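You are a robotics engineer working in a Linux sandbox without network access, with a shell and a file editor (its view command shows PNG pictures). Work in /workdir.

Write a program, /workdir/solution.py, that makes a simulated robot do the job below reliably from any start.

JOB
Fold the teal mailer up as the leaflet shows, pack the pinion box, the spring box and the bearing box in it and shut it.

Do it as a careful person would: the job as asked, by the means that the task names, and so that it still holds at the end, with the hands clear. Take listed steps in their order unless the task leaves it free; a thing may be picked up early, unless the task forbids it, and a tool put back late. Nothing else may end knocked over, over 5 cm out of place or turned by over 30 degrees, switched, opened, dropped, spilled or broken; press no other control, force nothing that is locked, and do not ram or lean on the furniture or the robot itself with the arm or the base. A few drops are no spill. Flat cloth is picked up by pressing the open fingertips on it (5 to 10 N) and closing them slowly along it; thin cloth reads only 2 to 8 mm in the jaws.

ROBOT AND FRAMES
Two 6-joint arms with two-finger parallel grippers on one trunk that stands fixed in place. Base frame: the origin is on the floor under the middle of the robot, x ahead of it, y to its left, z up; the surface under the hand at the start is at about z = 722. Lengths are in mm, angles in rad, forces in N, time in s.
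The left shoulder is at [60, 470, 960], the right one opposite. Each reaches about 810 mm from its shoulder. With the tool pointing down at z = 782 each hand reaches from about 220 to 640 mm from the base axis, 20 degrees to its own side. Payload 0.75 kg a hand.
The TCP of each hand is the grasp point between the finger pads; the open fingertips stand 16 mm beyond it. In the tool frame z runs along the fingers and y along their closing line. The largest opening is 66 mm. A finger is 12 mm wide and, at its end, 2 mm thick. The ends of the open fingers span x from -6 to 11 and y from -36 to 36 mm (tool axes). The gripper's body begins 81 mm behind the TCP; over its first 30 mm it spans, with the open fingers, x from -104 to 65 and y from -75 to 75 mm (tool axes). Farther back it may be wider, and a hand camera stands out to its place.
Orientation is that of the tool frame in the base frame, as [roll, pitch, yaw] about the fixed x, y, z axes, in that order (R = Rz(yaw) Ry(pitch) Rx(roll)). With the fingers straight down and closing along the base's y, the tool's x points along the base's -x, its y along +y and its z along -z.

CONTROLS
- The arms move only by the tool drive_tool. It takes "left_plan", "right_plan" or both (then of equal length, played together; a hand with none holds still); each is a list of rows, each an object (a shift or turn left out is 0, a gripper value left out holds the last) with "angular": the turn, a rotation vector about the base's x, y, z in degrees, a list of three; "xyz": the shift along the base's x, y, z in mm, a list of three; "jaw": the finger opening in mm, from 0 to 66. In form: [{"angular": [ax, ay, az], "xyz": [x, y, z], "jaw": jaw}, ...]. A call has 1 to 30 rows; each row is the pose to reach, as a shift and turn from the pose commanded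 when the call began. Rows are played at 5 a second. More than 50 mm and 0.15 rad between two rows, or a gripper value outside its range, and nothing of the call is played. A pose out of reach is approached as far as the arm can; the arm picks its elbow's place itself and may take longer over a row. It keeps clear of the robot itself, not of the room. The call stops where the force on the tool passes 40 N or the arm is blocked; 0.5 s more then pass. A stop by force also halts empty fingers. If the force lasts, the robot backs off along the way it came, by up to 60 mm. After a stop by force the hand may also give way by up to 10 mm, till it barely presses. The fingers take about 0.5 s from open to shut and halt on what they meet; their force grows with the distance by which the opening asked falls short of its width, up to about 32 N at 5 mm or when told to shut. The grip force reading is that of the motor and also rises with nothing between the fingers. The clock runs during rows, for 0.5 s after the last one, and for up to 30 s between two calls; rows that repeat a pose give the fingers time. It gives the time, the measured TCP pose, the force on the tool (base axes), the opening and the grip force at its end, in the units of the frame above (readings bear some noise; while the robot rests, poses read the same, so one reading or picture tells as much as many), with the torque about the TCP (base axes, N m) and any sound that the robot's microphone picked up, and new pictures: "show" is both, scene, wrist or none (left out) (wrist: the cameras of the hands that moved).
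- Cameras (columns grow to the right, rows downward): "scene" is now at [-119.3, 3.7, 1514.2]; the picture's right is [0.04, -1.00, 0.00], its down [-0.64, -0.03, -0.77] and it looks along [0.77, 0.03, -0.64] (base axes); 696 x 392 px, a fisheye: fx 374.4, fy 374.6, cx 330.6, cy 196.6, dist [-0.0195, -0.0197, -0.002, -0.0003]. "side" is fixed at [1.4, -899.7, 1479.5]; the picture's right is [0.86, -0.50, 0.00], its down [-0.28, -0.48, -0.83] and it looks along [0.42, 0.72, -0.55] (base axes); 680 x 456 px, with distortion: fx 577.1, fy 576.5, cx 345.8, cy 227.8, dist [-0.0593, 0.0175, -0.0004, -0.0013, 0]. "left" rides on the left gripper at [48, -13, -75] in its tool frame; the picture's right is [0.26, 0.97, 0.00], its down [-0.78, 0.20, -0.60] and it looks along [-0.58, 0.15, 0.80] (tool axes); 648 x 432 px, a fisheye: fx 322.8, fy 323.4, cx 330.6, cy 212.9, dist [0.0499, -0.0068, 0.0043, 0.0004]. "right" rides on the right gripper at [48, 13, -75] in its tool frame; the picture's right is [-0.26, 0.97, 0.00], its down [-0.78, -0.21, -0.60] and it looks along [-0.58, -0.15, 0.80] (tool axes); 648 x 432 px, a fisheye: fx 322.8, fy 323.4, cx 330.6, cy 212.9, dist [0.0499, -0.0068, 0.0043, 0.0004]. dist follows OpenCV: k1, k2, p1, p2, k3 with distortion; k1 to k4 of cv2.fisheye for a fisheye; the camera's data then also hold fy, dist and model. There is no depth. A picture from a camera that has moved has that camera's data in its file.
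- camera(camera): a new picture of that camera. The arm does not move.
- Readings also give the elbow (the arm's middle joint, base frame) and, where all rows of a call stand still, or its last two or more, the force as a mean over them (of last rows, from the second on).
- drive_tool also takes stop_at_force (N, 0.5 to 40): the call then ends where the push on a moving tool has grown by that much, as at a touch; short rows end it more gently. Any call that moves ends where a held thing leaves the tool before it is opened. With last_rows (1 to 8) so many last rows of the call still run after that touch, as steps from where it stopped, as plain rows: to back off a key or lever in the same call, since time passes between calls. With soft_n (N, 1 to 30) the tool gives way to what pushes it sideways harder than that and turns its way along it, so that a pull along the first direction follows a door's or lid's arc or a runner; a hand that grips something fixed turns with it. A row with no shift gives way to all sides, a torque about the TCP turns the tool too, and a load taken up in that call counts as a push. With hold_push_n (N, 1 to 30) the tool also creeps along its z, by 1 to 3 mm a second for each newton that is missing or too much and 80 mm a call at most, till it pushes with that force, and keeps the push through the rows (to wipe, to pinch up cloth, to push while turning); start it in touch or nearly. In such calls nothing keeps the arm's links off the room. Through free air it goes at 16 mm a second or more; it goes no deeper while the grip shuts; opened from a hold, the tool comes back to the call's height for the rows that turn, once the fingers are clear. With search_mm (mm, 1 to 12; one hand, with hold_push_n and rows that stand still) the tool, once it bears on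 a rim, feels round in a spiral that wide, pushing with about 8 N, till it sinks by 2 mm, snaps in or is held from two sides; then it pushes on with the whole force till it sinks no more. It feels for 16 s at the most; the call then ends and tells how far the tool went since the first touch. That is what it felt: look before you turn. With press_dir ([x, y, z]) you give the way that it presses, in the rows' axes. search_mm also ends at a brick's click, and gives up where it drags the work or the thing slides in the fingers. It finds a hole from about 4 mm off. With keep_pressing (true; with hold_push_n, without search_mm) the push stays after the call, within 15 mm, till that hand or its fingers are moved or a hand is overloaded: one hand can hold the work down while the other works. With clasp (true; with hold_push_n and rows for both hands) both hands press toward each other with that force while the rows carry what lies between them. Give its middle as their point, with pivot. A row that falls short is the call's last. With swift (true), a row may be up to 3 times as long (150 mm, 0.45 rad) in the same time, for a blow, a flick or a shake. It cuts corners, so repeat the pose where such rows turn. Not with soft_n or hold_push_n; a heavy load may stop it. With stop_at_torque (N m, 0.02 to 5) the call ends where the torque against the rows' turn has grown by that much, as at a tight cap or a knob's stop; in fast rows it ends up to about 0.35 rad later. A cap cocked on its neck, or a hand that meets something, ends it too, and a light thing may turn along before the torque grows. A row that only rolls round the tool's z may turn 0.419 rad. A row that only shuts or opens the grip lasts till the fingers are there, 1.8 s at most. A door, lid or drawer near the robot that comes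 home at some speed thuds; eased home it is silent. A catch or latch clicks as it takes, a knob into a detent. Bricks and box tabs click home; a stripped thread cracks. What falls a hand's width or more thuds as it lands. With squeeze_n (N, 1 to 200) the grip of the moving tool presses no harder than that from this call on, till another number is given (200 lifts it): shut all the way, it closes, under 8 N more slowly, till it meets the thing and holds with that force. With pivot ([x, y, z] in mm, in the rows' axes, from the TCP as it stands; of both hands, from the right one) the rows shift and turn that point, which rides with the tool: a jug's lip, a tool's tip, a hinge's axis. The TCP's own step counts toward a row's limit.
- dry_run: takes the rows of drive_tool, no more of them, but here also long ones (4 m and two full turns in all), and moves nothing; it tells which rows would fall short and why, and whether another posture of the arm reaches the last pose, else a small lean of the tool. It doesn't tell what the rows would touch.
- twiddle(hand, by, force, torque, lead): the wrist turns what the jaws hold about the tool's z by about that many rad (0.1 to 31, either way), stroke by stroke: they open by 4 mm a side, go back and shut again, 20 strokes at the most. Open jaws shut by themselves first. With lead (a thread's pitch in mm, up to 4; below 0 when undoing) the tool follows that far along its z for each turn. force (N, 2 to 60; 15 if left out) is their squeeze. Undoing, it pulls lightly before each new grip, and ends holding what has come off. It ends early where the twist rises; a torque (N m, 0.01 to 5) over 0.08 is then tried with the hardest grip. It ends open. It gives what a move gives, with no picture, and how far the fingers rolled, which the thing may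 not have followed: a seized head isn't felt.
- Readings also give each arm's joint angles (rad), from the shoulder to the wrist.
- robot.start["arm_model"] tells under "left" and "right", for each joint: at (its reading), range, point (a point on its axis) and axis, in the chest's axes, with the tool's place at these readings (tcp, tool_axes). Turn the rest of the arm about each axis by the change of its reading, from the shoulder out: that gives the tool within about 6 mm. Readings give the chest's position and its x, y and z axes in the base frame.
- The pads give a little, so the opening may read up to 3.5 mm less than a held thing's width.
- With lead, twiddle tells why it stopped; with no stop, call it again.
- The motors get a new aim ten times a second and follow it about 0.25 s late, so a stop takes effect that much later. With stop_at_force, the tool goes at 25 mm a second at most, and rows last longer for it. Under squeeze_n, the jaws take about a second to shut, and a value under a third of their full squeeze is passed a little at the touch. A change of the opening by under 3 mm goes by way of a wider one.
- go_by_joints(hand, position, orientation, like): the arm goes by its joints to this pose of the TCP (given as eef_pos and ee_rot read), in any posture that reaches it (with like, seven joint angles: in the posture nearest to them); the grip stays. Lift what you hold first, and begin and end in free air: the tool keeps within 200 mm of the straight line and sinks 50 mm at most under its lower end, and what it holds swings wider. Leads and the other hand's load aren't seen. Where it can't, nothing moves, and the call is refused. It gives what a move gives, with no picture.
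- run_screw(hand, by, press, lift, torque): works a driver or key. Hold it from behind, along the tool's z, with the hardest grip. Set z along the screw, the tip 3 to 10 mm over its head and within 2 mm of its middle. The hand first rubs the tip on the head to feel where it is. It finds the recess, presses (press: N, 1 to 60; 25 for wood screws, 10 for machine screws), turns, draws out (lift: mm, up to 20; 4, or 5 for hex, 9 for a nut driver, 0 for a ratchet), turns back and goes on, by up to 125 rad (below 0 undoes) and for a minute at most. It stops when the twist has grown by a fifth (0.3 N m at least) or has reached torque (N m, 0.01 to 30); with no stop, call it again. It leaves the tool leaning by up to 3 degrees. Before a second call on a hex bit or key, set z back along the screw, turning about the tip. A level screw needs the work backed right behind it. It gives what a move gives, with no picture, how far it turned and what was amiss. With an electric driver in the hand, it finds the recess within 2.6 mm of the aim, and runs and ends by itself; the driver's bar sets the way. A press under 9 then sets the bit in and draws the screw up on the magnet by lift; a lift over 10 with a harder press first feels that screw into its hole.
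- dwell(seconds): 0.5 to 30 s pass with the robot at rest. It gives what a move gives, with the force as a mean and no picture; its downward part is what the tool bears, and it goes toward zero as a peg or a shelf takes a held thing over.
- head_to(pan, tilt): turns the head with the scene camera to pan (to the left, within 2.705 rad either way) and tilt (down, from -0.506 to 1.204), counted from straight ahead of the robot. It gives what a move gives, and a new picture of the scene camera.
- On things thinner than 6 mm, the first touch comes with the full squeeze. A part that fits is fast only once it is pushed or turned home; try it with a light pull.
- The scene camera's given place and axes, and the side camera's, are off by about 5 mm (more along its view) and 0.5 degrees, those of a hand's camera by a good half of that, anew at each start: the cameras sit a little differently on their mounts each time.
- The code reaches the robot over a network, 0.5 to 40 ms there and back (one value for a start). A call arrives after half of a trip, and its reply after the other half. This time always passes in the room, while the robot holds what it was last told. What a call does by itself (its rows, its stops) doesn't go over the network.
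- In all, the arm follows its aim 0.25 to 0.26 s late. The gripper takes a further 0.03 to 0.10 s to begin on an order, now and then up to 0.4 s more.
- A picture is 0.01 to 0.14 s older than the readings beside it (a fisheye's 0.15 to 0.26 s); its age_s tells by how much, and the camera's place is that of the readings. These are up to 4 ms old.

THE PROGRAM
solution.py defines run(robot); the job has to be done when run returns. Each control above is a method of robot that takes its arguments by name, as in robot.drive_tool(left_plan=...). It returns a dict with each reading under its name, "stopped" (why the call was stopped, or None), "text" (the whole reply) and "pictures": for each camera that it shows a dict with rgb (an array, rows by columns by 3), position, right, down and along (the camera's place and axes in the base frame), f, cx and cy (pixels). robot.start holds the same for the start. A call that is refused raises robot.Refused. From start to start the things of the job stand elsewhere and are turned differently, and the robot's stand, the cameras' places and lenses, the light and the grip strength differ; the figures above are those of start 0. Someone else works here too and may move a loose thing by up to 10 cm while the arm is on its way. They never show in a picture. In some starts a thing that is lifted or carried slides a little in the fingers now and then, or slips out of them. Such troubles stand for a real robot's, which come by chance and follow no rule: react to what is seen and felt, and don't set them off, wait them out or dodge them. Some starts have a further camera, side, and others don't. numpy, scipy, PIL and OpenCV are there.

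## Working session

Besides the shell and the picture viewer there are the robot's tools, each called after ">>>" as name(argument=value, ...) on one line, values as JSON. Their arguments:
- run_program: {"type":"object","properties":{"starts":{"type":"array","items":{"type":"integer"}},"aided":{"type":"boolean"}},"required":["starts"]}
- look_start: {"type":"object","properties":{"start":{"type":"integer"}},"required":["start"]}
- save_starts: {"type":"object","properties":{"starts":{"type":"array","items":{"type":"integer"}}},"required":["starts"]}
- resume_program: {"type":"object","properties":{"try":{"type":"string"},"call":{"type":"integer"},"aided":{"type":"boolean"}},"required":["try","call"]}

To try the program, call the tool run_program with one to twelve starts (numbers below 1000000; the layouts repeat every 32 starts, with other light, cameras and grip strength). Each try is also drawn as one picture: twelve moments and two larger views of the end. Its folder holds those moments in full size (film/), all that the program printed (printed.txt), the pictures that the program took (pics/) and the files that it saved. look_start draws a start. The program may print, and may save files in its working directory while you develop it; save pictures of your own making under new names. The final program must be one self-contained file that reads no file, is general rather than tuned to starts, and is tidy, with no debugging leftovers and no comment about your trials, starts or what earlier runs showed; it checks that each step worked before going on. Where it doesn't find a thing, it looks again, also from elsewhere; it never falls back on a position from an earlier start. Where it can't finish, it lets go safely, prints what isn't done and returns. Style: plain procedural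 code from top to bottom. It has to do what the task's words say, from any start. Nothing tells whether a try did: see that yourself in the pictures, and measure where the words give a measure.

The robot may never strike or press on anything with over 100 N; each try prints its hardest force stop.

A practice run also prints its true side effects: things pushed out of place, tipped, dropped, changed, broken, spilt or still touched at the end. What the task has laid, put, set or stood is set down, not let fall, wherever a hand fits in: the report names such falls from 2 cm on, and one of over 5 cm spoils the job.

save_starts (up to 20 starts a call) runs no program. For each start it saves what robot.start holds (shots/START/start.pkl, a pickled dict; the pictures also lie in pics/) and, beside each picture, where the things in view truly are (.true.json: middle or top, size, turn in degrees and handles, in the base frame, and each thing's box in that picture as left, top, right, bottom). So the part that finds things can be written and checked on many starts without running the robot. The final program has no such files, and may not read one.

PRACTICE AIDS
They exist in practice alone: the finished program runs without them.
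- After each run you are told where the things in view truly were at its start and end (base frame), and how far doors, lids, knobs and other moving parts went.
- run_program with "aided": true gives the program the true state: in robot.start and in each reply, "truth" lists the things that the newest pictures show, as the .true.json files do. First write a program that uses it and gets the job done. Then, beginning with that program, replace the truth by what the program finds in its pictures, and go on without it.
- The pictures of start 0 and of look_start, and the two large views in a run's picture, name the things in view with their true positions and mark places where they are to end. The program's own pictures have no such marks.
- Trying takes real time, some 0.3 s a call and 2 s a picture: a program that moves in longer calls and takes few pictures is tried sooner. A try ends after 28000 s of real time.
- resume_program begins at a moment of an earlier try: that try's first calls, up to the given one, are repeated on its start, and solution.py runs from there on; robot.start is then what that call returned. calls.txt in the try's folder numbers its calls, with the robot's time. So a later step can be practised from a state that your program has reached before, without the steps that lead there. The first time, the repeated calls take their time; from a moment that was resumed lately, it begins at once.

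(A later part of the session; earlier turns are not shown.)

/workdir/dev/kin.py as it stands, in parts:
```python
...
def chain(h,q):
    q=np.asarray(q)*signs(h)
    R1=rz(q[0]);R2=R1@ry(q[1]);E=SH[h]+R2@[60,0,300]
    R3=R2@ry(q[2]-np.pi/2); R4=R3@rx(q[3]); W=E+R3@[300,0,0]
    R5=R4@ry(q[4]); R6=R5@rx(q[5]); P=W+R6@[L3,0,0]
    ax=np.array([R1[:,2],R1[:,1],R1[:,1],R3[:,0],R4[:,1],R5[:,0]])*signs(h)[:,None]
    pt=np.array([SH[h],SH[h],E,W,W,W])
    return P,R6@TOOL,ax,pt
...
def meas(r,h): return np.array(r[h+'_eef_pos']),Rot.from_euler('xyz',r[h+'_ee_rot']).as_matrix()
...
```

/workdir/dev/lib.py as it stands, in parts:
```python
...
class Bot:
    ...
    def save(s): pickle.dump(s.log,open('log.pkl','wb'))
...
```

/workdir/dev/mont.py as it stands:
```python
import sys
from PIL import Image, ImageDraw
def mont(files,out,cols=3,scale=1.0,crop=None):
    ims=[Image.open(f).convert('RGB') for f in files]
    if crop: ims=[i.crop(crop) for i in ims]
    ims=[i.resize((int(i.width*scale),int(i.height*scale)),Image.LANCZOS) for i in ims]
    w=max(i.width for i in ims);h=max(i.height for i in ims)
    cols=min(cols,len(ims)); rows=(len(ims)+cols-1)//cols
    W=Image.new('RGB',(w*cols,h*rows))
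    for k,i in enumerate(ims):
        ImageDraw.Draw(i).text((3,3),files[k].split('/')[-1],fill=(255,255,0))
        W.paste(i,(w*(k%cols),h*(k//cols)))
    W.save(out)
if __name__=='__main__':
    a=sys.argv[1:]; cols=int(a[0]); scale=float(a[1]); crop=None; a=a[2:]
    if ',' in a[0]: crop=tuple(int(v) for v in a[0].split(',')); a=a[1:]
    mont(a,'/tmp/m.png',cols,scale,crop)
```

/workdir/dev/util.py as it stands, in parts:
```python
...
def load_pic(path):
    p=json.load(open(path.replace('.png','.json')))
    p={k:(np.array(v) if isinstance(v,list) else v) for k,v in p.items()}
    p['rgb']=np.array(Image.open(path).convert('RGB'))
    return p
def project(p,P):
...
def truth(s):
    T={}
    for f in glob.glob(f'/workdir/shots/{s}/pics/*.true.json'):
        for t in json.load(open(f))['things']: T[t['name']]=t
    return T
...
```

```bash
cd /workdir; cat > /tmp/s.py <<'E'
import sys; sys.path.insert(0,'/workdir/dev')
from util import *; from lib import *
np.set_printoptions(suppress=True,linewidth=200)
for run in ['004_start7','004_start27']:
  L=pickle.load(open(f'runs/{run}/log.pkl','rb'))
  for h in SH:
    prev=None;A=[]
    for cmd,r,pics in L:
        qm=q6(r,h); qc=ik(h,*cmd[h],like=qm)
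        if h in pics and prev is not None:
            A.append(np.r_[qc-prev,(qm-qc)*1000,meas(r,h)[0]-cmd[h][0]])
        prev=qc
    A=np.array(A)
    if run.endswith('t7') and h=='left':
        for a in A[:14]: print(np.round(a[:6],2),np.round(a[6:12]),np.round(a[12:],1))
    print(run,h,'pos',[ (np.round(A[A[:,j]>0.05,6+j].mean(),1),np.round(A[A[:,j]>0.05,6+j].std(),1)) for j in range(6)])
    print(run,h,'neg',[ (np.round(A[A[:,j]<-0.05,6+j].mean(),1),np.round(A[A[:,j]<-0.05,6+j].std(),1)) for j in range(6)])
E
python3 /tmp/s.py | sed 's/np.float64//g'; cd runs/004_start7/pics;  python3 /workdir/dev/mont.py 4 0.7 $(ls 0*_left.png | sed -n '2~4p') $(ls 0*_right.png | sed -n '2~5p'|head -5)
```

```text
[-0.22  0.2   0.39  0.17 -0.77  0.03] [  5. -16.   7.  -7.  -5.  12.] [-1.1 -0.8  5.7]
[ 0.23 -0.02 -0.   -0.15  0.1   0.67] [  6.   1.  24. -15.  -0.  14.] [-4.9  7.1 -7. ]
[-0.12  0.03 -0.21 -0.04  0.22  0.42] [ 15. -10.  22. -20.   3.  15.] [-7.1  2.5 -1. ]
[-0.16 -0.35  0.54  0.23 -0.37 -2.3 ] [ -4.   9. -10.  26.  21. -15.] [-2.6 -1.5 -0.9]
[ 0.28  0.44 -0.32 -0.34 -0.01  2.21] [  2. -16.  24. -21.   6.  13.] [-3.   7.6  1.7]
[-0.35 -0.48  0.63  0.75 -0.35 -3.1 ] [ -6.  -1.  -7.  11.  38. -11.] [-3.8 -0.7  1.3]
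[ 0.06  0.39 -0.48 -0.03  0.18 -0.84] [-12.  -4.  -2. -17.  49.  26.] [-4.8  6.7  0.3]
[ 0.22  0.36 -0.87 -0.57  0.73  0.19] [ -6.  19. -34.  11.  61.   3.] [-2.9  5.  -0.6]
[ 0.   -0.9   1.4  -0.4  -0.77  2.32] [-18. -15.   2.  48.   7. -62.] [-0.9  2.8  2.6]
[-0.19  0.12 -0.27  0.37  0.32 -1.05] [-11. -15.   8.  32.  24. -29.] [-6.5  2.9  2.5]
[ 0.24  0.14 -0.09 -0.12 -0.04  0.74] [ -9. -17.  20.  23.   3. -24.] [-4.1  6.   0.6]
[-0.16 -0.03  0.2   0.11 -0.14 -1.46] [ -8.   2. -22.  32.  52. -30.] [-2.5  0.3  3.6]
[-0.05 -0.06  0.07 -0.13 -0.24 -0.14] [ -5.   4. -23.  56.  59. -54.] [-4.2  0.2  0.6]
[ 0.08  0.33 -0.11 -1.28  0.08  2.01] [-13. -32.  16.  63. -22. -80.] [-4.6  5.1  4.1]
004_start7 left pos [((-6.5), (7.7)), ((-12.0), (12.1)), ((-4.1), (12.9)), ((12.3), (18.3)), ((24.6), (24.2)), ((-14.3), (35.9))]
004_start7 left neg [((-1.7), (7.8)), ((5.9), (12.3)), ((9.7), (17.3)), ((19.8), (34.1)), ((15.8), (21.3)), ((-13.2), (20.8))]
004_start7 right pos [((-9.9), (6.5)), ((2.3), (12.7)), ((-12.6), (20.6)), ((18.9), (14.3)), ((22.5), (23.6)), ((-22.6), (23.0))]
004_start7 right neg [((-3.0), (5.8)), ((27.1), (13.4)), ((3.1), (23.3)), ((23.6), (23.4)), ((9.2), (27.2)), ((-16.6), (22.3))]
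004_start27 left pos [((-3.8), (8.7)), ((-5.3), (13.7)), ((-9.7), (15.0)), ((13.3), (18.3)), ((26.1), (26.3)), ((-14.9), (39.9))]
004_start27 left neg [((-2.8), (7.6)), ((13.8), (9.4)), ((-0.4), (19.2)), ((19.6), (38.5)), ((15.3), (24.3)), ((-18.4), (18.9))]
004_start27 right pos [((-8.3), (5.3)), ((6.9), (11.6)), ((-13.4), (23.6)), ((14.7), (15.3)), ((26.0), (25.1)), ((-22.2), (23.6))]
004_start27 right neg [((-3.4), (4.1)), ((28.1), (13.5)), ((-0.6), (22.9)), ((26.9), (22.2)), ((11.1), (27.0)), ((-13.9), (21.9))]
```

View /tmp/m.png

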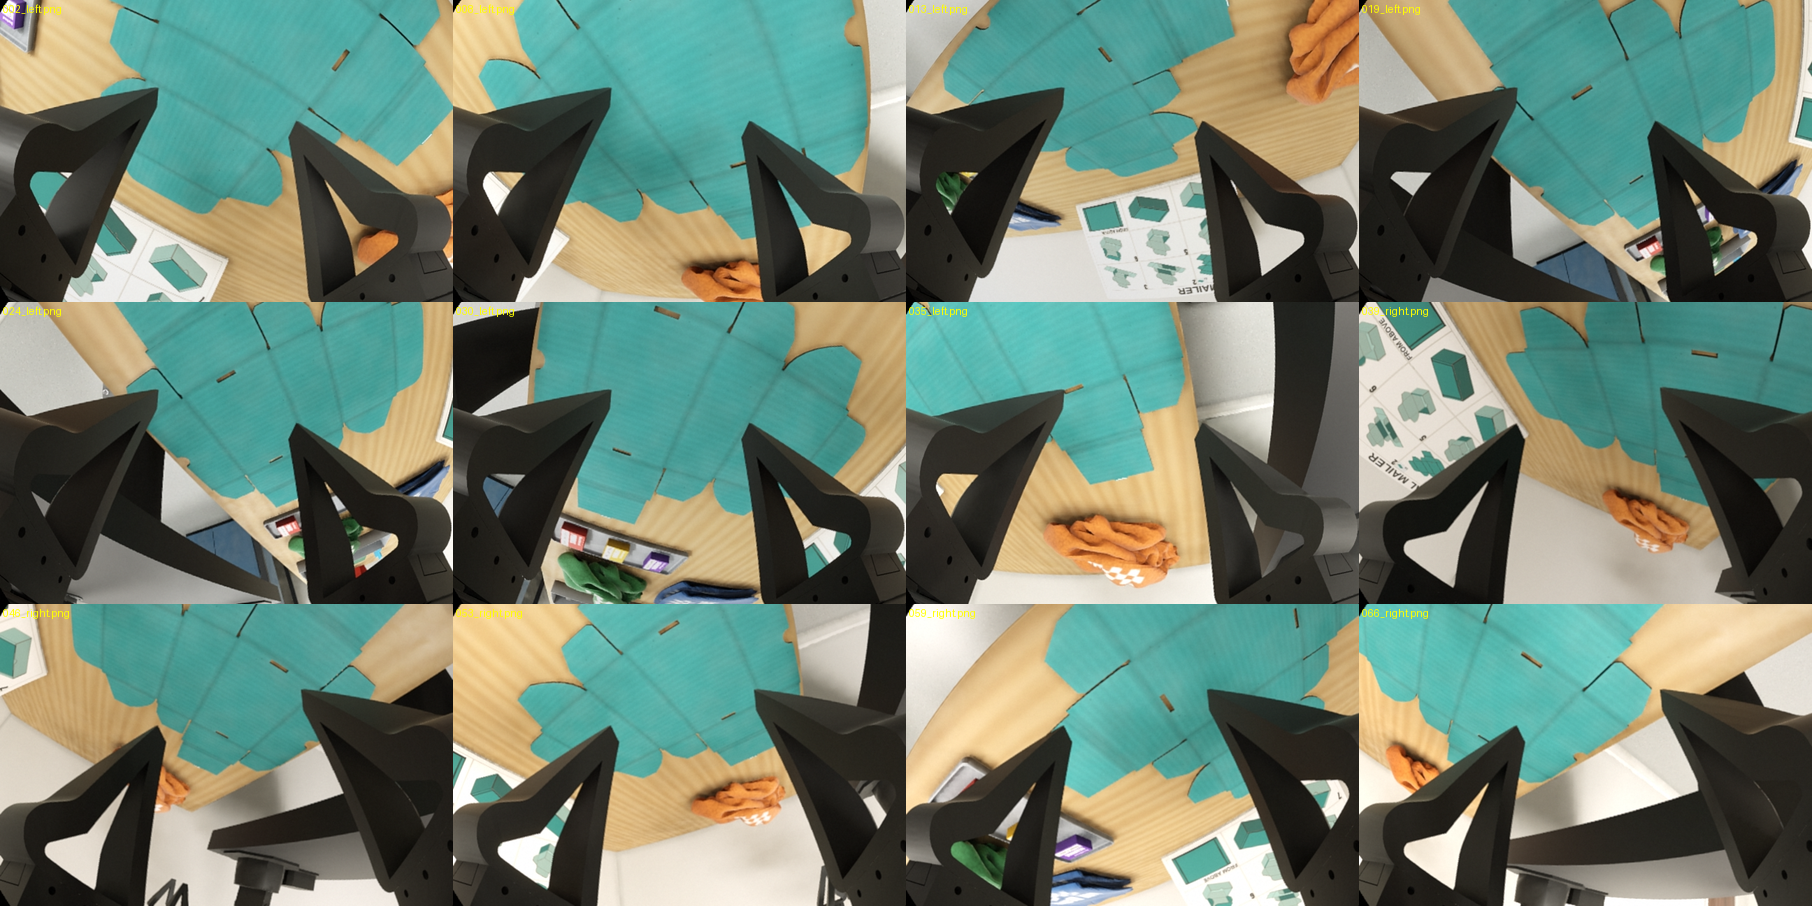

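```bash
cd /workdir; cat > /tmp/s.py <<'E'
import sys; sys.path.insert(0,'/workdir/dev')
from util import *; from lib import *
np.set_printoptions(suppress=True,linewidth=200)
for run in ['004_start7']:
  L=pickle.load(open(f'runs/{run}/log.pkl','rb'))
  for h in ['left']:
    prev=None
    for cmd,r,pics in L[:30]:
        qm=q6(r,h); P,R=meas(r,h); w=rv(R@cmd[h][1].T)*1000
        print(np.round(P-cmd[h][0],1),np.round(w),np.round(w@R),np.round(qm,2),r['clock'],[k for k in r if not k.startswith(('left_','right_','chest','head','tr','te','cl','st','left j'))])
E
python3 /tmp/s.py | sed 's/np.float64//g'
```

```text
[-0.7  0.7 -0.1] [ 3.  3. -0.] [-3.  3.  0.] [0.9  0.27 1.29 0.   1.61 0.9 ] 2.0 ["right joints allow a turn about the tool's z of"]
[-1.1 -0.8  5.7] [ -4. -14.   4.] [  8. -12.  -1.] [0.69 0.45 1.69 0.16 0.83 0.94] 3.9 []
[-4.9  7.1 -7. ] [27.  6.  2.] [-24. -13.  -1.] [0.92 0.44 1.7  0.   0.94 1.61] 5.2 []
[-7.1  2.5 -1. ] [23. -4. -7.] [ -5. -23.   8.] [ 0.8   0.46  1.49 -0.05  1.16  2.04] 6.8 []
[-2.6 -1.5 -0.9] [-6. 26.  0.] [22. 14. -7.] [ 0.63  0.13  1.99  0.23  0.8  -0.29] 10.5 []
[-3.   7.6  1.7] [19. -6. -2.] [ -7. -18.   5.] [ 0.91  0.55  1.71 -0.16  0.78  1.94] 13.8 []
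[-3.8 -0.7  1.3] [ -6.  27. -12.] [29.  4. -1.] [ 0.56  0.09  2.3   0.62  0.45 -1.18] 17.8 []
[-4.8  6.7  0.3] [15. 42.  4.] [ 39.  -8. -20.] [ 0.61  0.48  1.83  0.56  0.64 -1.98] 19.9 []
[-2.9  5.  -0.6] [27. 40. 12.] [ 42. -22. -12.] [ 0.84  0.86  0.93  0.02  1.38 -1.81] 21.6 []
[-0.9  2.8  2.6] [-7. 14. -7.] [16.  6.  3.] [ 0.83 -0.07  2.36 -0.35  0.56  0.44] 25.3 []
[-6.5  2.9  2.5] [-10.  28.   1.] [29.  1. -3.] [ 0.64  0.05  2.1   0.01  0.89 -0.57] 27.1 []
[-4.1  6.   0.6] [-3. 17.  1.] [14. 10. -2.] [ 0.89  0.19  2.02 -0.12  0.83  0.18] 28.4 []
[-2.5  0.3  3.6] [ 5. 36.  2.] [ 34. -11.  -3.] [ 0.73  0.18  2.17  0.    0.74 -1.3 ] 30.9 []
[-4.2  0.2  0.6] [12. 47.  0.] [ 45. -18.  -4.] [ 0.68  0.12  2.24 -0.1   0.5  -1.45] 32.2 []
[-4.6  5.1  4.1] [-3. 30. -8.] [30. -4.  7.] [ 0.76  0.42  2.17 -1.37  0.5   0.53] 34.4 []
[-2.2  7.8 -1.8] [10. 36.  7.] [37. -2. -7.] [ 0.88  0.75  1.34  0.01  1.08 -1.02] 36.3 []
[-4.8  0.3 -2.1] [ -4.  27. -14.] [26. 13.  9.] [ 0.7   0.34  1.99 -0.31  0.54  0.13] 38.8 []
[-2.8  0.   1. ] [10. 40.  1.] [ 38. -15.  -8.] [ 0.58  0.1   2.12  0.15  0.74 -1.74] 41.7 []
[-3.   7.1  1.8] [-4. 19. -5.] [17. 11.  1.] [ 0.8   0.44  1.82 -0.25  0.61  0.25] 44.7 []
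[-3.7  4.2 -8.8] [24. 52.  6.] [53. 20. -7.] [ 0.78  0.38  1.64  0.02  1.13 -0.87] 46.8 []
[0.5 1.5 5.8] [-11.  16.  -3.] [19. -4.  1.] [ 0.93  0.52  1.76 -0.01  0.77 -0.27] 48.3 []
[-6.7  5.2 -9.9] [14. 48.  6.] [43. 25. -8.] [ 0.72  0.46  1.66  0.04  1.02 -0.64] 49.6 []
[-2.1  6.3  0.1] [ 4. -1.  7.] [-4. -2. -6.] [ 0.82  0.52  1.53 -0.04  1.    1.12] 52.8 []
[-2.5 -1.5  5. ] [  0. -11.  -5.] [ 7. -9.  6.] [ 0.72  0.55  1.57 -0.06  0.88  1.36] 54.1 []
[-1.4  1.8  5.6] [  1. -15.   3.] [  8. -13.   1.] [ 0.92  0.58  1.69 -0.51  0.41  1.97] 55.5 []
[-3.2  2.3  0.6] [ 24.  -8. -10.] [ -4. -25.  11.] [ 0.91  0.2   2.03 -0.03  0.91  2.04] 57.4 []
[-5.6  5.8  0.1] [9. 6. 7.] [-10.  -1.  -8.] [0.9  0.43 1.9  0.83 0.37 0.38] 59.7 []
[-1.3 -2.2  2.6] [-18.  -0.   7.] [18. -0. -7.] [ 0.36 -0.28  2.2   0.02  1.22  0.36] 62.2 []
[-1.9 -0.7  2.7] [-13.   2.   4.] [13.  2. -4.] [ 0.36 -0.29  2.21  0.01  1.22  0.35] 64.9 ["right joints allow a turn about the tool's z of"]
[-2.1 -0.6  2.6] [-13.   2.   4.] [13.  2. -4.] [ 0.36 -0.29  2.21  0.01  1.22  0.35] 66.3 ["right joints allow a turn about the tool's z of"]
```

```bash
cd /workdir; cat > dev/flat.py <<'E'
from util import *; from kin import *
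from scipy.ndimage import map_coordinates
HALF=[(266.5,0),(266.5,52),(264.5,60),(259,65.5),(250,68),(212,68),(212,72),(206,72),(187,126),(160,126),(145,120),(130,107),(119,92),(113,76),(112.5,80),(109,104),(95,129),(54,129),(52.5,129),(52.5,144),(49.5,144),(46.5,211),(-46.5,211),(-49.5,144),(-52.5,144),(-52.5,129),(-54,129),(-95,129),(-109,104),(-112.5,80),(-112.5,10)]
def samples(half=HALF,d=4):
    P=[];N=[]
    for sg in (1,-1):
        for a,b in zip(half[:-1],half[1:]):
            a=np.array(a,float);b=np.array(b,float);L=np.linalg.norm(b-a)
            if L<7: continue
            t=(b-a)/L
            for s in np.arange(2.5,L-2.4,d):
                p=a+t*s
                if abs(p[0])<12: continue
                P.append([p[0],sg*p[1],3]);N.append([t[1],-sg*t[0],0])
    return np.array(P),np.array(N)
def teal(rgb):
    f=cv2.GaussianBlur(rgb.astype(np.float32),(0,0),0.7); r,g,b=f[...,0],f[...,1],f[...,2]
    return (np.minimum(g,b*1.1)-r), f.max(2)
def fitflat(p,c,Rm,PN=None,sched=(40,30,20,12,8,5,3,3)):
    P,N=PN or samples(); T,V=teal(p['rgb']); p=dict(p)
    lvl=np.percentile(T[T>20],50); W=P@Rm.T+c; WN=N@Rm.T
    R0=np.array([p['right'],p['down'],p['along']]).T; U,_,Vt=np.linalg.svd(R0); R0=U@Vt; C0=p['position'].copy()
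    def cam(x):
        R=ex(x[3:]/200)@R0; q=dict(p); q.update(position=C0+x[:3],right=R[:,0],down=R[:,1],along=R[:,2]); return q
    x=np.zeros(6); H,Wd=T.shape
    for rad in sched:
        q=cam(x); uv=project(q,W); t=project(q,W+np.cross([0,0,1],WN))-uv; t/=np.linalg.norm(t,axis=1)[:,None]; n=np.c_[t[:,1],-t[:,0]]
        n*=np.sign(((project(q,W+WN)-uv)*n).sum(1))[:,None]
        s=np.arange(-rad-3,rad+3.1,0.5); S=uv[:,None]+n[:,None]*s[None,:,None]
        tv=map_coordinates(T,[S[...,1],S[...,0]],order=1,cval=np.nan); vv=map_coordinates(V,[S[...,1],S[...,0]],order=1,cval=0)
        g=np.nan_to_num(tv[:,:-4]-tv[:,4:]); g=g[:,4:-4]; ss=s[6:-6]
        ok=(np.nan_to_num(tv[:,:-12])>0.5*lvl)&(np.nan_to_num(tv[:,12:],nan=99)<0.15*lvl)&(vv[:,12:]>100)
        g2=np.where(ok,g,0)*(1-0.3*np.abs(ss)/rad); k=g2.argmax(1); good=g2.max(1)>0.2*lvl
        # half level crossing
        d=np.zeros(len(k))
        for i in np.where(good)[0]:
            seg=tv[i,k[i]:k[i]+13]; hi=seg[:2].mean(); lo=seg[-2:].mean(); d[i]=ss[k[i]]-3.25+0.5*np.clip((seg-lo)/(hi-lo),0,1).sum()
        J=np.array([((project(cam(x+e),W)-uv)*n).sum(1) for e in np.eye(6)*0.1]).T/0.1
        dx=np.zeros(6)
        for it in range(8):
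            res=d-J@dx; w=good/(1+(res/max(0.7,rad/5))**2)
            dx=np.linalg.solve((J.T*w)@J+np.eye(6)*0.01,(J.T*w)@d-0.01*x)
        x=x+dx
    q=cam(x); inl=good&(np.abs(res)<1.5)
    scale=np.abs(((project(q,W+WN)-uv)*n).sum(1))
    return q,dict(n=inl.sum(),ng=good.sum(),rms=np.sqrt((res[inl]**2).mean()),res=np.where(good,res/scale,np.nan),x=x,scale=scale,H=(J.T*w)@J)
def mpose(T):
    m=T['teal mailer']; a=np.array(T['teal mailer front wall']['pivot']) if 0 else None
    c=np.array(m['centre']); c[2]=722; return c,rz(np.radians(m['yaw']+90))
E
cat > /tmp/s.py <<'E'
import sys; sys.path.insert(0,'/workdir/dev')
from flat import *
np.set_printoptions(suppress=True,linewidth=200)
s_=4.0
xs=np.arange(275,-120,-1/s_); ys=np.arange(220,-220,-1/s_); X,Y=np.meshgrid(xs,ys,indexing='ij'); G=np.stack([X,Y,np.full_like(X,3)],-1)
acc=np.zeros(X.shape+(3,));wt=np.zeros(X.shape)+1e-9
for run,s in [('004_start7',7),('004_start27',27)]:
    c,R=mpose(truth(s))
    for f in sorted(glob.glob(f'runs/{run}/pics/0*_[lr]*.png'))[2:]:
        p=load_pic(f); q,i=fitflat(p,c,R)
        if s==7: print(f[-12:],i['n'],i['ng'],round(i['rms'],2),np.round(i['x'][:3],1),np.round(np.degrees(i['x'][3:]/200),1))
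        if i['n']>0.75*i['ng'] and i['n']>80:
            W=G@R.T+c; uv=project(q,W).astype(np.float32); im=cv2.remap(p['rgb'],uv[...,0],uv[...,1],cv2.INTER_CUBIC)
            ok=cv2.erode((cv2.morphologyEx((p['rgb'].max(2)>110).astype(np.uint8),cv2.MORPH_CLOSE,np.ones((9,9)))),np.ones((7,7)),borderValue=0)
            d=W-q['position']; w=cv2.remap(ok.astype(np.float32),uv[...,0],uv[...,1],cv2.INTER_LINEAR)*(d[...,2]**2/(d**2).sum(-1)**2*1e4)**3
            acc+=im*w[...,None]; wt+=w
im=(acc/wt[...,None]).astype(np.uint8); Image.fromarray(im).save('dev/blank.png')
for sg in (1,-1):
  for a in HALF: cv2.circle(im,(int((220-sg*a[1])*s_),int((275-a[0])*s_)),2,(255,0,0),-1)
Image.fromarray(im).save('/tmp/a.png')
E
python3 /tmp/s.py
```

```text
002_left.png 149 188 0.54 [-4.4  7.5  2.8] [ 1.1 -0.  -4. ]
003_left.png 145 166 0.43 [-4.5  4.8  1.6] [ 1.3 -0.1 -3.9]
005_left.png 129 157 0.4 [-5.   1.4  0.9] [ 1.5  0.2 -3.7]
006_left.png 187 203 0.46 [ 3.9 12.6 -0.4] [ 0.5 -0.3 -3.9]
008_left.png 148 174 0.65 [-5.8 -1.6 -0.4] [ 2.4 -0.3 -3.5]
009_left.png 204 219 0.43 [ 4.4  7.6 -0.8] [ 0.6 -0.8 -3.5]
011_left.png 146 157 0.46 [ 4.2 -1.1  1.2] [ 0.4 -0.5 -3.4]
012_left.png 127 135 0.56 [ 8.1 -7.   0.9] [ 1.5  1.1 -3.7]
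013_left.png 205 219 0.44 [ 4.6 12.   1.7] [ 1.7 -0.2 -3.7]
015_left.png 226 244 0.43 [5.5 9.5 3. ] [ 0.9  0.  -3.7]
016_left.png 189 206 0.49 [ 3.6 13.4  3.3] [ 0.8  0.3 -4.5]
017_left.png 194 205 0.49 [7.2 4.3 2.4] [ 0.8  0.2 -3.7]
019_left.png 187 215 0.46 [5.9 1.5 2.1] [ 1.4  0.  -3.5]
020_left.png 158 184 0.46 [6.8 6.3 6.2] [ 2.4 -0.4 -3.3]
021_left.png 117 129 0.5 [ 8.7 -0.   3.2] [ 1.4  0.2 -3.9]
023_left.png 122 132 0.49 [1.4 7.8 7.8] [ 2.1  0.7 -3.6]
024_left.png 190 212 0.46 [6.3 3.1 1.1] [ 0.6 -0.1 -3.8]
026_left.png 122 152 0.5 [1.  7.9 3.9] [ 1.9  0.  -3.5]
027_left.png 177 189 0.42 [8.5 4.6 2.5] [ 0.8  0.3 -3.6]
029_left.png 124 133 0.49 [6.2 8.2 4.4] [ 1.2  0.1 -4.1]
030_left.png 165 198 0.58 [6.  8.5 2. ] [ 0.5  0.1 -3.6]
031_left.png 183 197 0.56 [-3.5  7.5  3.1] [ 1.2  0.3 -4.2]
033_left.png 142 171 0.63 [-9.   7.1  1.9] [ 1.2 -0.4 -4.6]
034_left.png 129 137 0.49 [-4.5  0.1 -0.9] [ 3.  -0.3 -2.4]
035_left.png 92 95 0.43 [-6.   2.  -1.4] [ 1.6 -0.6 -4.3]
036_left.png 189 197 0.5 [-5.9  4.1 -2.3] [ 1.4 -1.3 -3.8]
39_right.png 174 196 0.44 [-0.3 -4.2 -2.4] [ 1.5  1.9 -3.6]
41_right.png 170 189 0.37 [ 0.8 -3.4 -0.9] [ 0.1  1.1 -3.6]
42_right.png 184 195 0.55 [ 0.7 -6.4 -2.3] [-0.6  1.3 -3.7]
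43_right.png 246 263 0.43 [-1.2 -3.5 -3.3] [-0.4  2.3 -3. ]
45_right.png 186 206 0.44 [ 0.4 -2.8 -2.4] [ 0.7  1.6 -3.2]
46_right.png 210 220 0.45 [-2.6 -5.6 -3.4] [-0.3  2.1 -3.4]
47_right.png 208 228 0.56 [-2.  -5.9 -1.9] [-0.6  1.  -3.8]
49_right.png 234 247 0.49 [-1.7 -5.9 -1.9] [-1.   1.4 -3.5]
50_right.png 182 208 0.47 [2.6 1.2 1.2] [-0.5  0.8 -3.7]
51_right.png 192 197 0.48 [ 4.8 -1.   0.6] [ 0.3  0.9 -3.4]
53_right.png 183 201 0.47 [-1.4 -4.1 -2. ] [-0.2  1.6 -3.5]
54_right.png 222 242 0.48 [1.3 1.3 2. ] [-0.6  1.6 -3.3]
55_right.png 146 170 0.62 [ 3.3 -1.3 -0.6] [-0.3  0.9 -3.2]
57_right.png 262 276 0.48 [1.9 1.2 3.1] [-0.3  3.3 -1.9]
58_right.png 188 195 0.44 [ 1.1  0.6 -1.9] [-0.1  1.9 -3.6]
59_right.png 160 179 0.54 [ 4.7 -1.8  1.5] [ 0.2  0.9 -3.4]
61_right.png 250 267 0.5 [-1.8 -2.5 -0.9] [-0.9  1.9 -3.3]
62_right.png 209 221 0.52 [-1.2 -2.  -2.2] [-0.   1.9 -3.2]
64_right.png 228 250 0.45 [-1.7 -5.4 -1.3] [-0.8  1.3 -3.8]
65_right.png 209 232 0.49 [ 0.4 -3.   0.8] [-0.6  1.  -3.5]
66_right.png 156 164 0.46 [-1.5 -5.7 -4.1] [-0.5  1.6 -3.4]
68_right.png 212 217 0.47 [ 1.4 -5.6  0.4] [ 0.2  1.4 -3.2]
69_right.png 206 216 0.43 [-1.9 -3.2 -1.1] [-0.8  0.7 -3.9]
70_right.png 198 219 0.42 [ 0.3 -2.1 -0.5] [-0.1  1.1 -3.4]
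72_right.png 175 190 0.41 [ 1.5 -2.1 -2. ] [ 1.3  1.3 -3.4]
73_right.png 216 223 0.42 [ 1.4 -4.5 -2.3] [ 0.6  1.3 -3.6]
```

View /tmp/a.png

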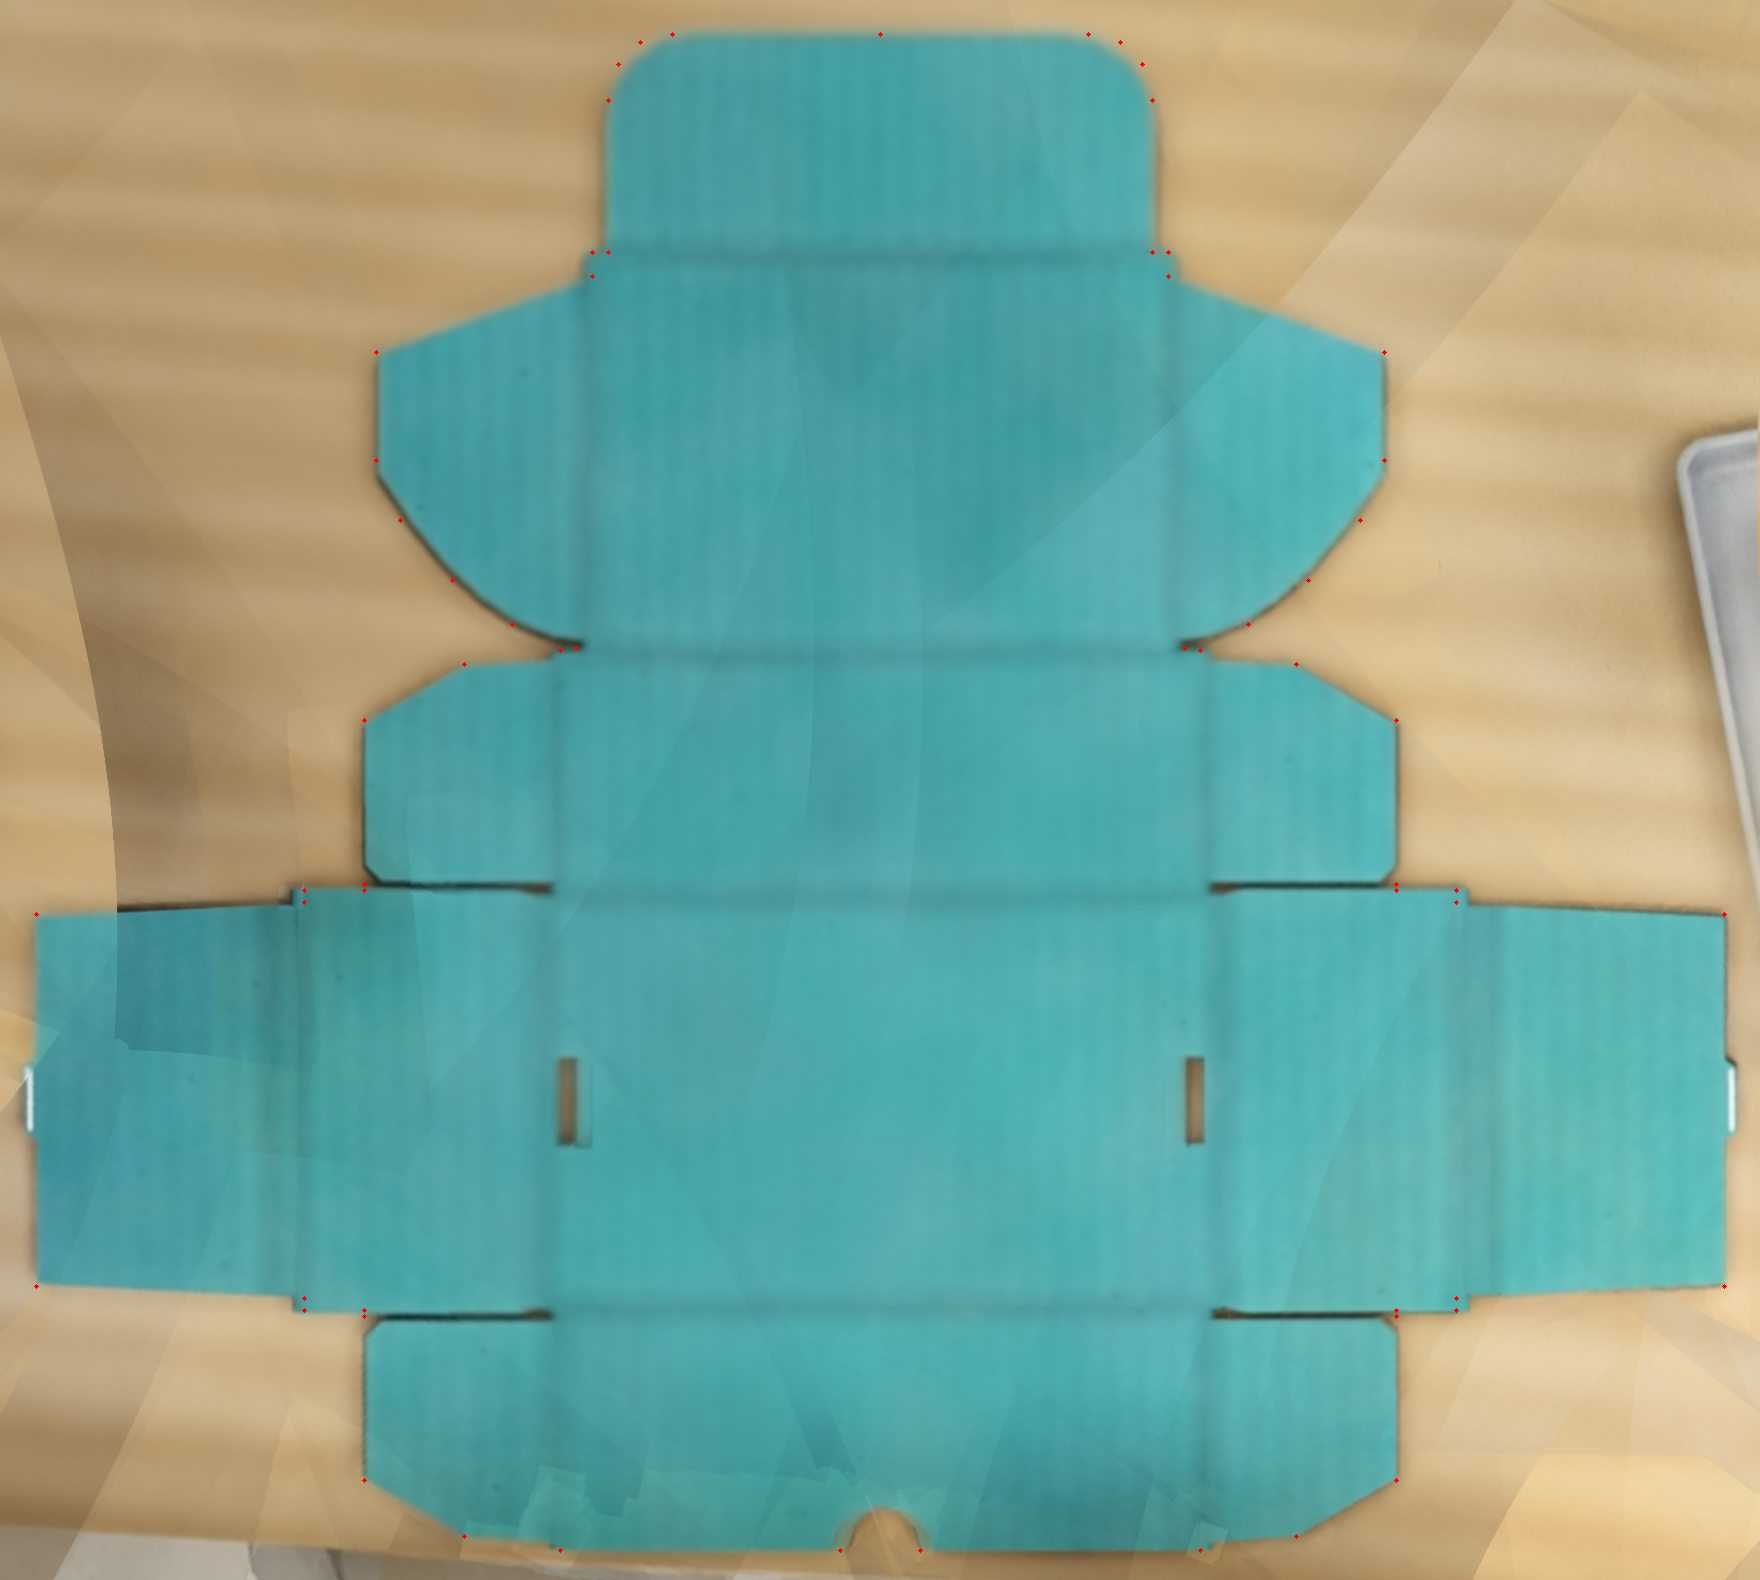

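```bash
cd /workdir; sed -i 's/^HALF=.*/HALF=[(266.5,0),(266.5,48),(260.5,62.5),(246,68.5),(212,68.5),(212,74),(204.5,74),(187,125.5),(157,125.5),(145,117.5),(130,104.5),(119,90),(114.5,77),(110.3,82),(109,103.5),(95,129),(58,129),(52.8,129),(52.8,147),(49.3,147),(46,211),(-46,211),(-49.3,147),(-52.8,147),(-52.8,129),(-58,129),(-95,129),(-109,103.5),(-110.3,82),(-112.5,82),(-112.5,10)]/' dev/flat.py
cat > /tmp/s.py <<'E'
import sys; sys.path.insert(0,'/workdir/dev')
from flat import *
np.set_printoptions(suppress=True,linewidth=200)
out={}
for run,s in [('004_start7',7),('004_start27',27)]:
    c,R=mpose(truth(s)); L=pickle.load(open(f'runs/{run}/log.pkl','rb'))
    for h in SH:
        fs=sorted(glob.glob(f'runs/{run}/pics/0*_{h}.png'))[1:]; rs=[r for _,r,p in L if h in p]; A=[]
        for f,r in zip(fs,rs):
            p=load_pic(f); q,i=fitflat(p,c,R); P,Rt=meas(r,h)
            dR=ex(i['x'][3:]/200); Pt=q['position']+dR@(P-p['position'])
            A.append((q6(r,h),P,Rt,Pt,dR@Rt,i['H'],i['rms'],i['n']/i['ng']))
        out[s,h]=A
        E=np.array([np.r_[a[3]-a[1],np.degrees(rv(a[4]@a[2].T))] for a in A])
        print(s,h,np.round(E.mean(0),1),np.round(E.std(0),1),np.mean([a[6] for a in A]),min(a[7] for a in A))
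        if s==27 and h=='left':
            for a,e in zip(A,E): print(np.round(a[0],1),np.round(e,1))
pickle.dump(out,open('dev/cal1.pkl','wb'))
E
python3 /tmp/s.py
```

```text
7 left [ 0.6  4.7  1.7  1.3 -0.1 -3.7] [3.  2.5 1.3 0.6 0.3 0.4] 0.376216241490539 0.8563218390804598
7 right [ 1.8 -4.  -1.8 -0.1  1.5 -3.4] [1.4 1.1 1.2 0.6 0.6 0.4] 0.35807568413544466 0.9482758620689655
27 left [ 0.9  1.1 -2.6 -0.3 -0.1 -2.2] [1.4 2.2 1.  0.6 0.4 0.5] 0.35163688122682135 0.9261744966442953
[0.7 0.4 1.7 0.2 0.8 0.9] [ 2.   4.6 -0.6 -0.8 -0.3 -2.6]
[ 0.9  0.4  1.7 -0.   0.9  1.6] [-0.4  4.5 -3.  -0.9 -0.6 -2.9]
[ 0.8  0.5  1.5 -0.   1.2  2. ] [-1.9  3.  -3.4 -0.1 -0.2 -3. ]
[ 0.6  0.1  2.   0.2  0.8 -0.3] [ 2.6  1.  -3.  -0.8 -0.5 -2.1]
[ 0.9  0.6  1.7 -0.2  0.8  1.9] [-0.3  4.1 -2.4  0.  -0.4 -2.8]
[ 0.6  0.1  2.3  0.6  0.5 -1.2] [ 2.4  0.3 -2.9 -0.2 -0.9 -1.5]
[ 0.6  0.5  1.8  0.6  0.6 -2. ] [-0.5 -3.3 -2.2 -0.4 -0.7 -1.6]
[ 0.8  0.9  0.9  0.   1.4 -1.8] [-2.  -2.7 -3.5 -0.9  0.5 -2.3]
[ 0.8 -0.1  2.4 -0.3  0.6  0.4] [ 3.2  1.6 -3.1  0.   0.  -2.3]
[ 0.6  0.1  2.1  0.   0.9 -0.6] [ 1.1  0.7 -3.8 -0.6 -0.2 -2.3]
[ 0.9  0.2  2.  -0.1  0.8  0.2] [ 2.   3.  -3.5 -0.8  0.2 -2.7]
[ 0.7  0.2  2.2  0.   0.7 -1.3] [-0.8  0.2 -3.4 -0.5  0.2 -1.9]
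[ 0.7  0.1  2.2 -0.1  0.5 -1.5] [ 0.   0.4 -3.5  0.1  0.1 -2. ]
[ 0.8  0.4  2.2 -1.4  0.5  0.5] [ 1.   1.1 -2.9  0.9  0.8 -1.7]
[ 0.9  0.8  1.3  0.   1.1 -1. ] [-0.4 -1.8 -3.3 -0.7  0.1 -2.1]
[ 0.7  0.3  2.  -0.3  0.5  0.1] [ 1.8  1.  -2.  -0.   0.2 -2.6]
[ 0.6  0.1  2.1  0.1  0.7 -1.7] [-0.2 -0.3 -3.4 -0.4 -0.2 -2.1]
[ 0.8  0.5  1.8 -0.2  0.6  0.2] [ 1.4  1.1 -0.9  0.1  0.2 -2.4]
[ 0.8  0.4  1.6  0.   1.1 -0.9] [ 0.3 -1.1 -2.9 -0.7  0.4 -1.9]
[ 0.9  0.5  1.8 -0.   0.8 -0.3] [ 0.8 -0.1 -2.6 -0.5  0.  -2.4]
[ 0.7  0.5  1.7  0.   1.  -0.7] [ 0.5  1.  -3.6 -0.9  0.  -2.1]
[ 0.8  0.5  1.5 -0.   1.   1.1] [ 1.5  4.8 -1.1 -1.1  0.3 -2.7]
[ 0.7  0.6  1.6 -0.1  0.9  1.4] [ 0.9  3.8 -2.  -0.6 -0.1 -2.7]
[ 0.9  0.6  1.7 -0.5  0.4  2. ] [ 1.7  0.1 -0.2  1.   0.4 -1.4]
[ 0.9  0.2  2.  -0.   0.9  2. ] [ 1.8  3.9 -3.1 -0.4  0.  -2.3]
[0.9 0.4 1.9 0.8 0.4 0.4] [ 3.6 -1.9 -1.   1.  -1.  -1.2]
27 right [-3.8  7.6 -1.8  0.4 -1.4  2.2] [3.2 2.8 1.7 0.3 0.4 0.3] 0.34700360498733074 0.9385474860335196
```

```bash
cd /workdir; cat > /tmp/s.py <<'E'
import sys; sys.path.insert(0,'/workdir/dev')
from flat import *
np.set_printoptions(suppress=True,linewidth=200)
out=pickle.load(open('dev/cal1.pkl','rb'))
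def skew(v): return np.array([[0,-v[2],v[1]],[v[2],0,-v[0]],[-v[1],v[0],0]])
def design(h,q,dq,mode):
    P,R,ax,pt=chain(h,q)
    J=np.vstack([np.cross(ax,P-pt).T,ax.T*200])  # per rad
    cols=[J*0.03]
    cam=R@[48,0,-75]
    cols.append(np.vstack([R,np.zeros((3,3))])*3); cols.append(np.vstack([skew(cam)@R,R*200])*0.006)
    if 'g' in mode:
        W=pt[3];E=pt[2]; coms=[(pt[1]+E)/2,(E+W)/2,W+(P-W)*0.45-R[:,0]*15]; ms=[0.8,0.8,0.9]
        tau=np.zeros(6)
        for j in range(6):
            for k,(c,m) in enumerate(zip(coms,ms)):
                if k>=[0,0,1,2,2,2][j]: tau[j]+=ax[j]@np.cross(c-pt[j],[0,0,-9.81*m])/1000
        cols.append(J*tau*0.01)
        if 's' in mode: cols.append(J*np.tanh(tau/0.05)*0.01)
    if 'b' in mode: cols.append(J*np.tanh(dq/0.02)*0.01)
    if 'w' in mode: cols.append(np.vstack([np.eye(3),np.zeros((3,3))])*3); cols.append(np.vstack([-skew(P-[350,120,722]),np.eye(3)*200])*0.01)
    if 't' in mode: cols.append(np.vstack([np.zeros((3,3)),R*200])*0.04)
    if 'r' in mode: cols.append(np.vstack([np.zeros((3,3)),np.eye(3)*200])*0.04)
    return np.hstack(cols)
for mode in ['','w','wg','wgs','wgb','wt','wr','wgbr','wgbt']:
  print('mode',mode)
  for (s,h),A in out.items():
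    qs=np.array([a[0] for a in A]); dq=np.diff(qs,axis=0,prepend=qs[:1]*0)
    X=np.vstack([design(h,a[0],d,mode) for a,d in zip(A,dq)]); y=np.concatenate([np.r_[a[3]-a[1],rv(a[4]@a[2].T)*200] for a in A])
    x=np.linalg.solve(X.T@X+np.eye(X.shape[1])*0.5,X.T@y); res=(y-X@x).reshape(-1,6)
    print('  ',s,h[0],np.round(res.std(0),1),'off',np.round(x[:6]*30),'cam',np.round(x[6:9]*3,1),np.round(x[9:12]*6),np.round(x[12:],1) if mode in('wgb','wr') else '')
E
python3 /tmp/s.py
```

```text
mode 
   7 l [0.9 1.5 0.9 1.  1.  1.1] off [ -1.   2.  -5. -12.  18. -59.] cam [ 2.5  3.5 -1.8] [ 2. -2.  2.] 
   7 r [0.6 0.8 1.1 0.8 0.6 0.8] off [-7. -4.  5.  0. 13. 56.] cam [-0.1  0.   2.3] [-4. -0.  2.] 
   27 l [1.  1.4 0.9 1.1 1.1 1.2] off [ -5. -10.  12.  11.  -7. -49.] cam [-1.6  1.5  4.6] [ 3. -2.  2.] 
   27 r [0.9 1.4 1.  0.9 0.5 1. ] off [ 12. -13.  14. -16. -21. -20.] cam [-4.5  1.4  6.5] [-6.  2. -1.] 
mode w
   7 l [0.8 1.2 0.8 0.9 0.8 1.1] off [  3.  -8.  11. -15.  12. -46.] cam [ 2.6  3.  -0.2] [-1. -3.  1.] 
   7 r [0.6 0.7 0.7 0.7 0.6 0.8] off [ -3. -12.  15.  -7.  13.  65.] cam [-0.2  0.4  2. ] [-1.  1.  3.] 
   27 l [0.8 1.2 0.8 1.1 0.9 1.2] off [ -1.  -9.  14.   6. -11. -41.] cam [-1.6  1.2  6.6] [ 2. -2.  1.] 
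   27 r [0.8 1.3 0.7 0.8 0.5 0.8] off [ 14.  -3.  -3. -24. -14. -24.] cam [-5.   1.   2.9] [-5.  4. -1.] 
mode wg
   7 l [0.8 1.2 0.8 0.9 0.8 1. ] off [  4. -16.  18. -15.  12. -45.] cam [ 2.7  3.1 -0.4] [-1. -2.  1.] 
   7 r [0.5 0.7 0.7 0.7 0.6 0.7] off [-3. -4.  2. -7. 12. 64.] cam [-0.2  0.4  2.1] [-1.  1.  2.] 
   27 l [0.8 1.2 0.8 1.2 0.9 1.2] off [ -1.  -9.  17.   6. -11. -41.] cam [-1.6  1.3  6.6] [ 1. -1.  1.] 
   27 r [0.8 1.2 0.7 0.8 0.5 0.7] off [ 13.  -3.   1. -23. -12. -25.] cam [-5.   0.9  2.8] [-5.  4. -1.] 
mode wgs
   7 l [0.8 1.2 0.8 0.9 0.8 1. ] off [  4. -15.  17. -16.  12. -45.] cam [ 2.7  3.1 -0.4] [-1. -2.  1.] 
   7 r [0.5 0.7 0.6 0.6 0.6 0.7] off [-2. -4.  3. -7. 11. 64.] cam [-0.2  0.4  2.1] [-1.  1.  2.] 
   27 l [0.8 1.1 0.8 1.2 0.9 1.1] off [ -1.  -8.  16.   5. -11. -41.] cam [-1.5  1.3  6.6] [ 1. -1.  1.] 
   27 r [0.8 1.2 0.7 0.8 0.5 0.7] off [ 13.  -3.   1. -23. -13. -25.] cam [-5.   0.9  2.8] [-5.  4. -1.] 
mode wgb
   7 l [0.7 1.1 0.7 0.9 0.8 0.9] off [  3. -21.  21. -15.  14. -47.] cam [ 2.5  3.1 -0.1] [-0. -3.  1.] [ 0.   0.1 -0.2 -0.4  0.5  0.4  0.1 -0.1 -0.1 -0.3 -0.1 -0.3  1.2 -0.7  0.1 -0.2  0.3 -0.7]
   7 r [0.5 0.6 0.6 0.6 0.6 0.5] off [-3.  0. -1. -8. 12. 64.] cam [-0.3  0.4  1.4] [-0.  0.  2.] [ 0.  -0.1  0.4 -0.3 -0.4 -0.6 -0.1 -0.  -0.1 -0.3 -0.1 -0.4  0.4  0.5  0.1  0.6  0.6  0.3]
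   27 l [0.7 1.2 0.8 1.1 0.9 1. ] off [ -1. -12.  18.   6.  -9. -41.] cam [-1.8  1.3  6.9] [ 2. -3.  1.] [ 0.   0.  -0.2  0.2  0.7  0.1  0.  -0.1 -0.1 -0.2 -0.1 -0.4 -0.   0.3  0.9 -0.3  0.4 -0.2]
   27 r [0.8 1.2 0.7 0.9 0.5 0.7] off [ 13.  -9.   4. -24. -11. -24.] cam [-5.   0.9  3.4] [-5.  4. -1.] [ 0.   0.  -0.1  0.4 -0.5 -0.6  0.1  0.   0.  -0.1 -0.  -0.1 -0.3  0.2 -0.5  1.   0.6 -0.7]
mode wt
   7 l [0.8 1.2 0.8 0.9 0.8 1.1] off [  3.  -8.  11. -15.  12. -17.] cam [ 2.3  3.  -0.4] [-1.  1.  0.] 
   7 r [0.6 0.7 0.7 0.7 0.6 0.8] off [ -3. -12.  15.  -7.  13.  24.] cam [-0.2  0.4  2.1] [-0.  0.  1.] 
   27 l [0.8 1.2 0.8 1.1 0.9 1.2] off [ -1.  -9.  14.   6. -11. -15.] cam [-1.8  1.   6.5] [-0.  1.  0.] 
   27 r [0.8 1.3 0.7 0.8 0.5 0.8] off [ 14.  -3.  -3. -24. -14.  -9.] cam [-4.6  1.3  3.2] [-0. -1. -1.] 
mode wr
   7 l [0.8 1.2 0.8 0.9 0.8 1.1] off [  3.  -4.   7. -14.  11. -45.] cam [ 2.6  3.1 -0.3] [-1. -3.  1.] [ 0.9 -0.2  0.8 -0.6 -0.  -0.8  0.2  0.1 -0. ]
   7 r [0.6 0.7 0.6 0.7 0.6 0.8] off [ -2. -12.  15.  -4.  12.  66.] cam [-0.2  0.4  2.2] [-1.  1.  3.] [ 0.5  0.6 -0.1  1.   0.9  0.3 -0.2 -0.1  0. ]
   27 l [0.8 1.2 0.8 1.1 0.9 1.2] off [ -1.  -5.  11.   8. -12. -40.] cam [-1.6  1.3  6.6] [ 2. -2.  1.] [-0.   0.3  1.4 -0.8  0.1 -0.2  0.2  0.1 -0. ]
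   27 r [0.8 1.2 0.7 0.8 0.5 0.7] off [ 15.  -4.  -2. -26. -14. -26.] cam [-5.   1.   2.8] [-5.  4. -1.] [-0.5 -0.2 -0.7  0.5  1.  -0.7  0.1 -0.  -0.1]
mode wgbr
   7 l [0.7 1.  0.7 0.8 0.8 0.9] off [  2. -24.  21. -15.  13. -45.] cam [ 2.5  3.2 -0.1] [-0. -3.  1.] 
   7 r [0.5 0.6 0.5 0.6 0.5 0.6] off [-3. -3.  1. -3. 12. 64.] cam [-0.3  0.4  1.3] [-1.  0.  2.] 
   27 l [0.7 1.2 0.7 1.1 0.9 1. ] off [ -1. -15.  18.   6. -10. -40.] cam [-1.8  1.3  6.9] [ 2. -3.  1.] 
   27 r [0.8 1.1 0.7 0.9 0.5 0.7] off [ 14.  -4.   3. -25. -11. -27.] cam [-5.1  0.9  3.5] [-5.  4. -1.] 
mode wgbt
   7 l [0.7 1.1 0.7 0.9 0.8 0.9] off [  3. -21.  21. -15.  14. -17.] cam [ 2.2  3.  -0.3] [-1.  1.  0.] 
   7 r [0.5 0.6 0.6 0.6 0.6 0.5] off [-3.  0. -1. -8. 12. 24.] cam [-0.3  0.4  1.5] [-0.  0.  1.] 
   27 l [0.7 1.2 0.8 1.1 0.9 1. ] off [ -1. -12.  18.   6.  -9. -15.] cam [-2.   1.1  6.7] [-0.  1.  0.] 
   27 r [0.8 1.2 0.7 0.9 0.5 0.7] off [ 13.  -9.   4. -23. -11.  -9.] cam [-4.7  1.2  3.6] [-0. -1. -1.] 
```

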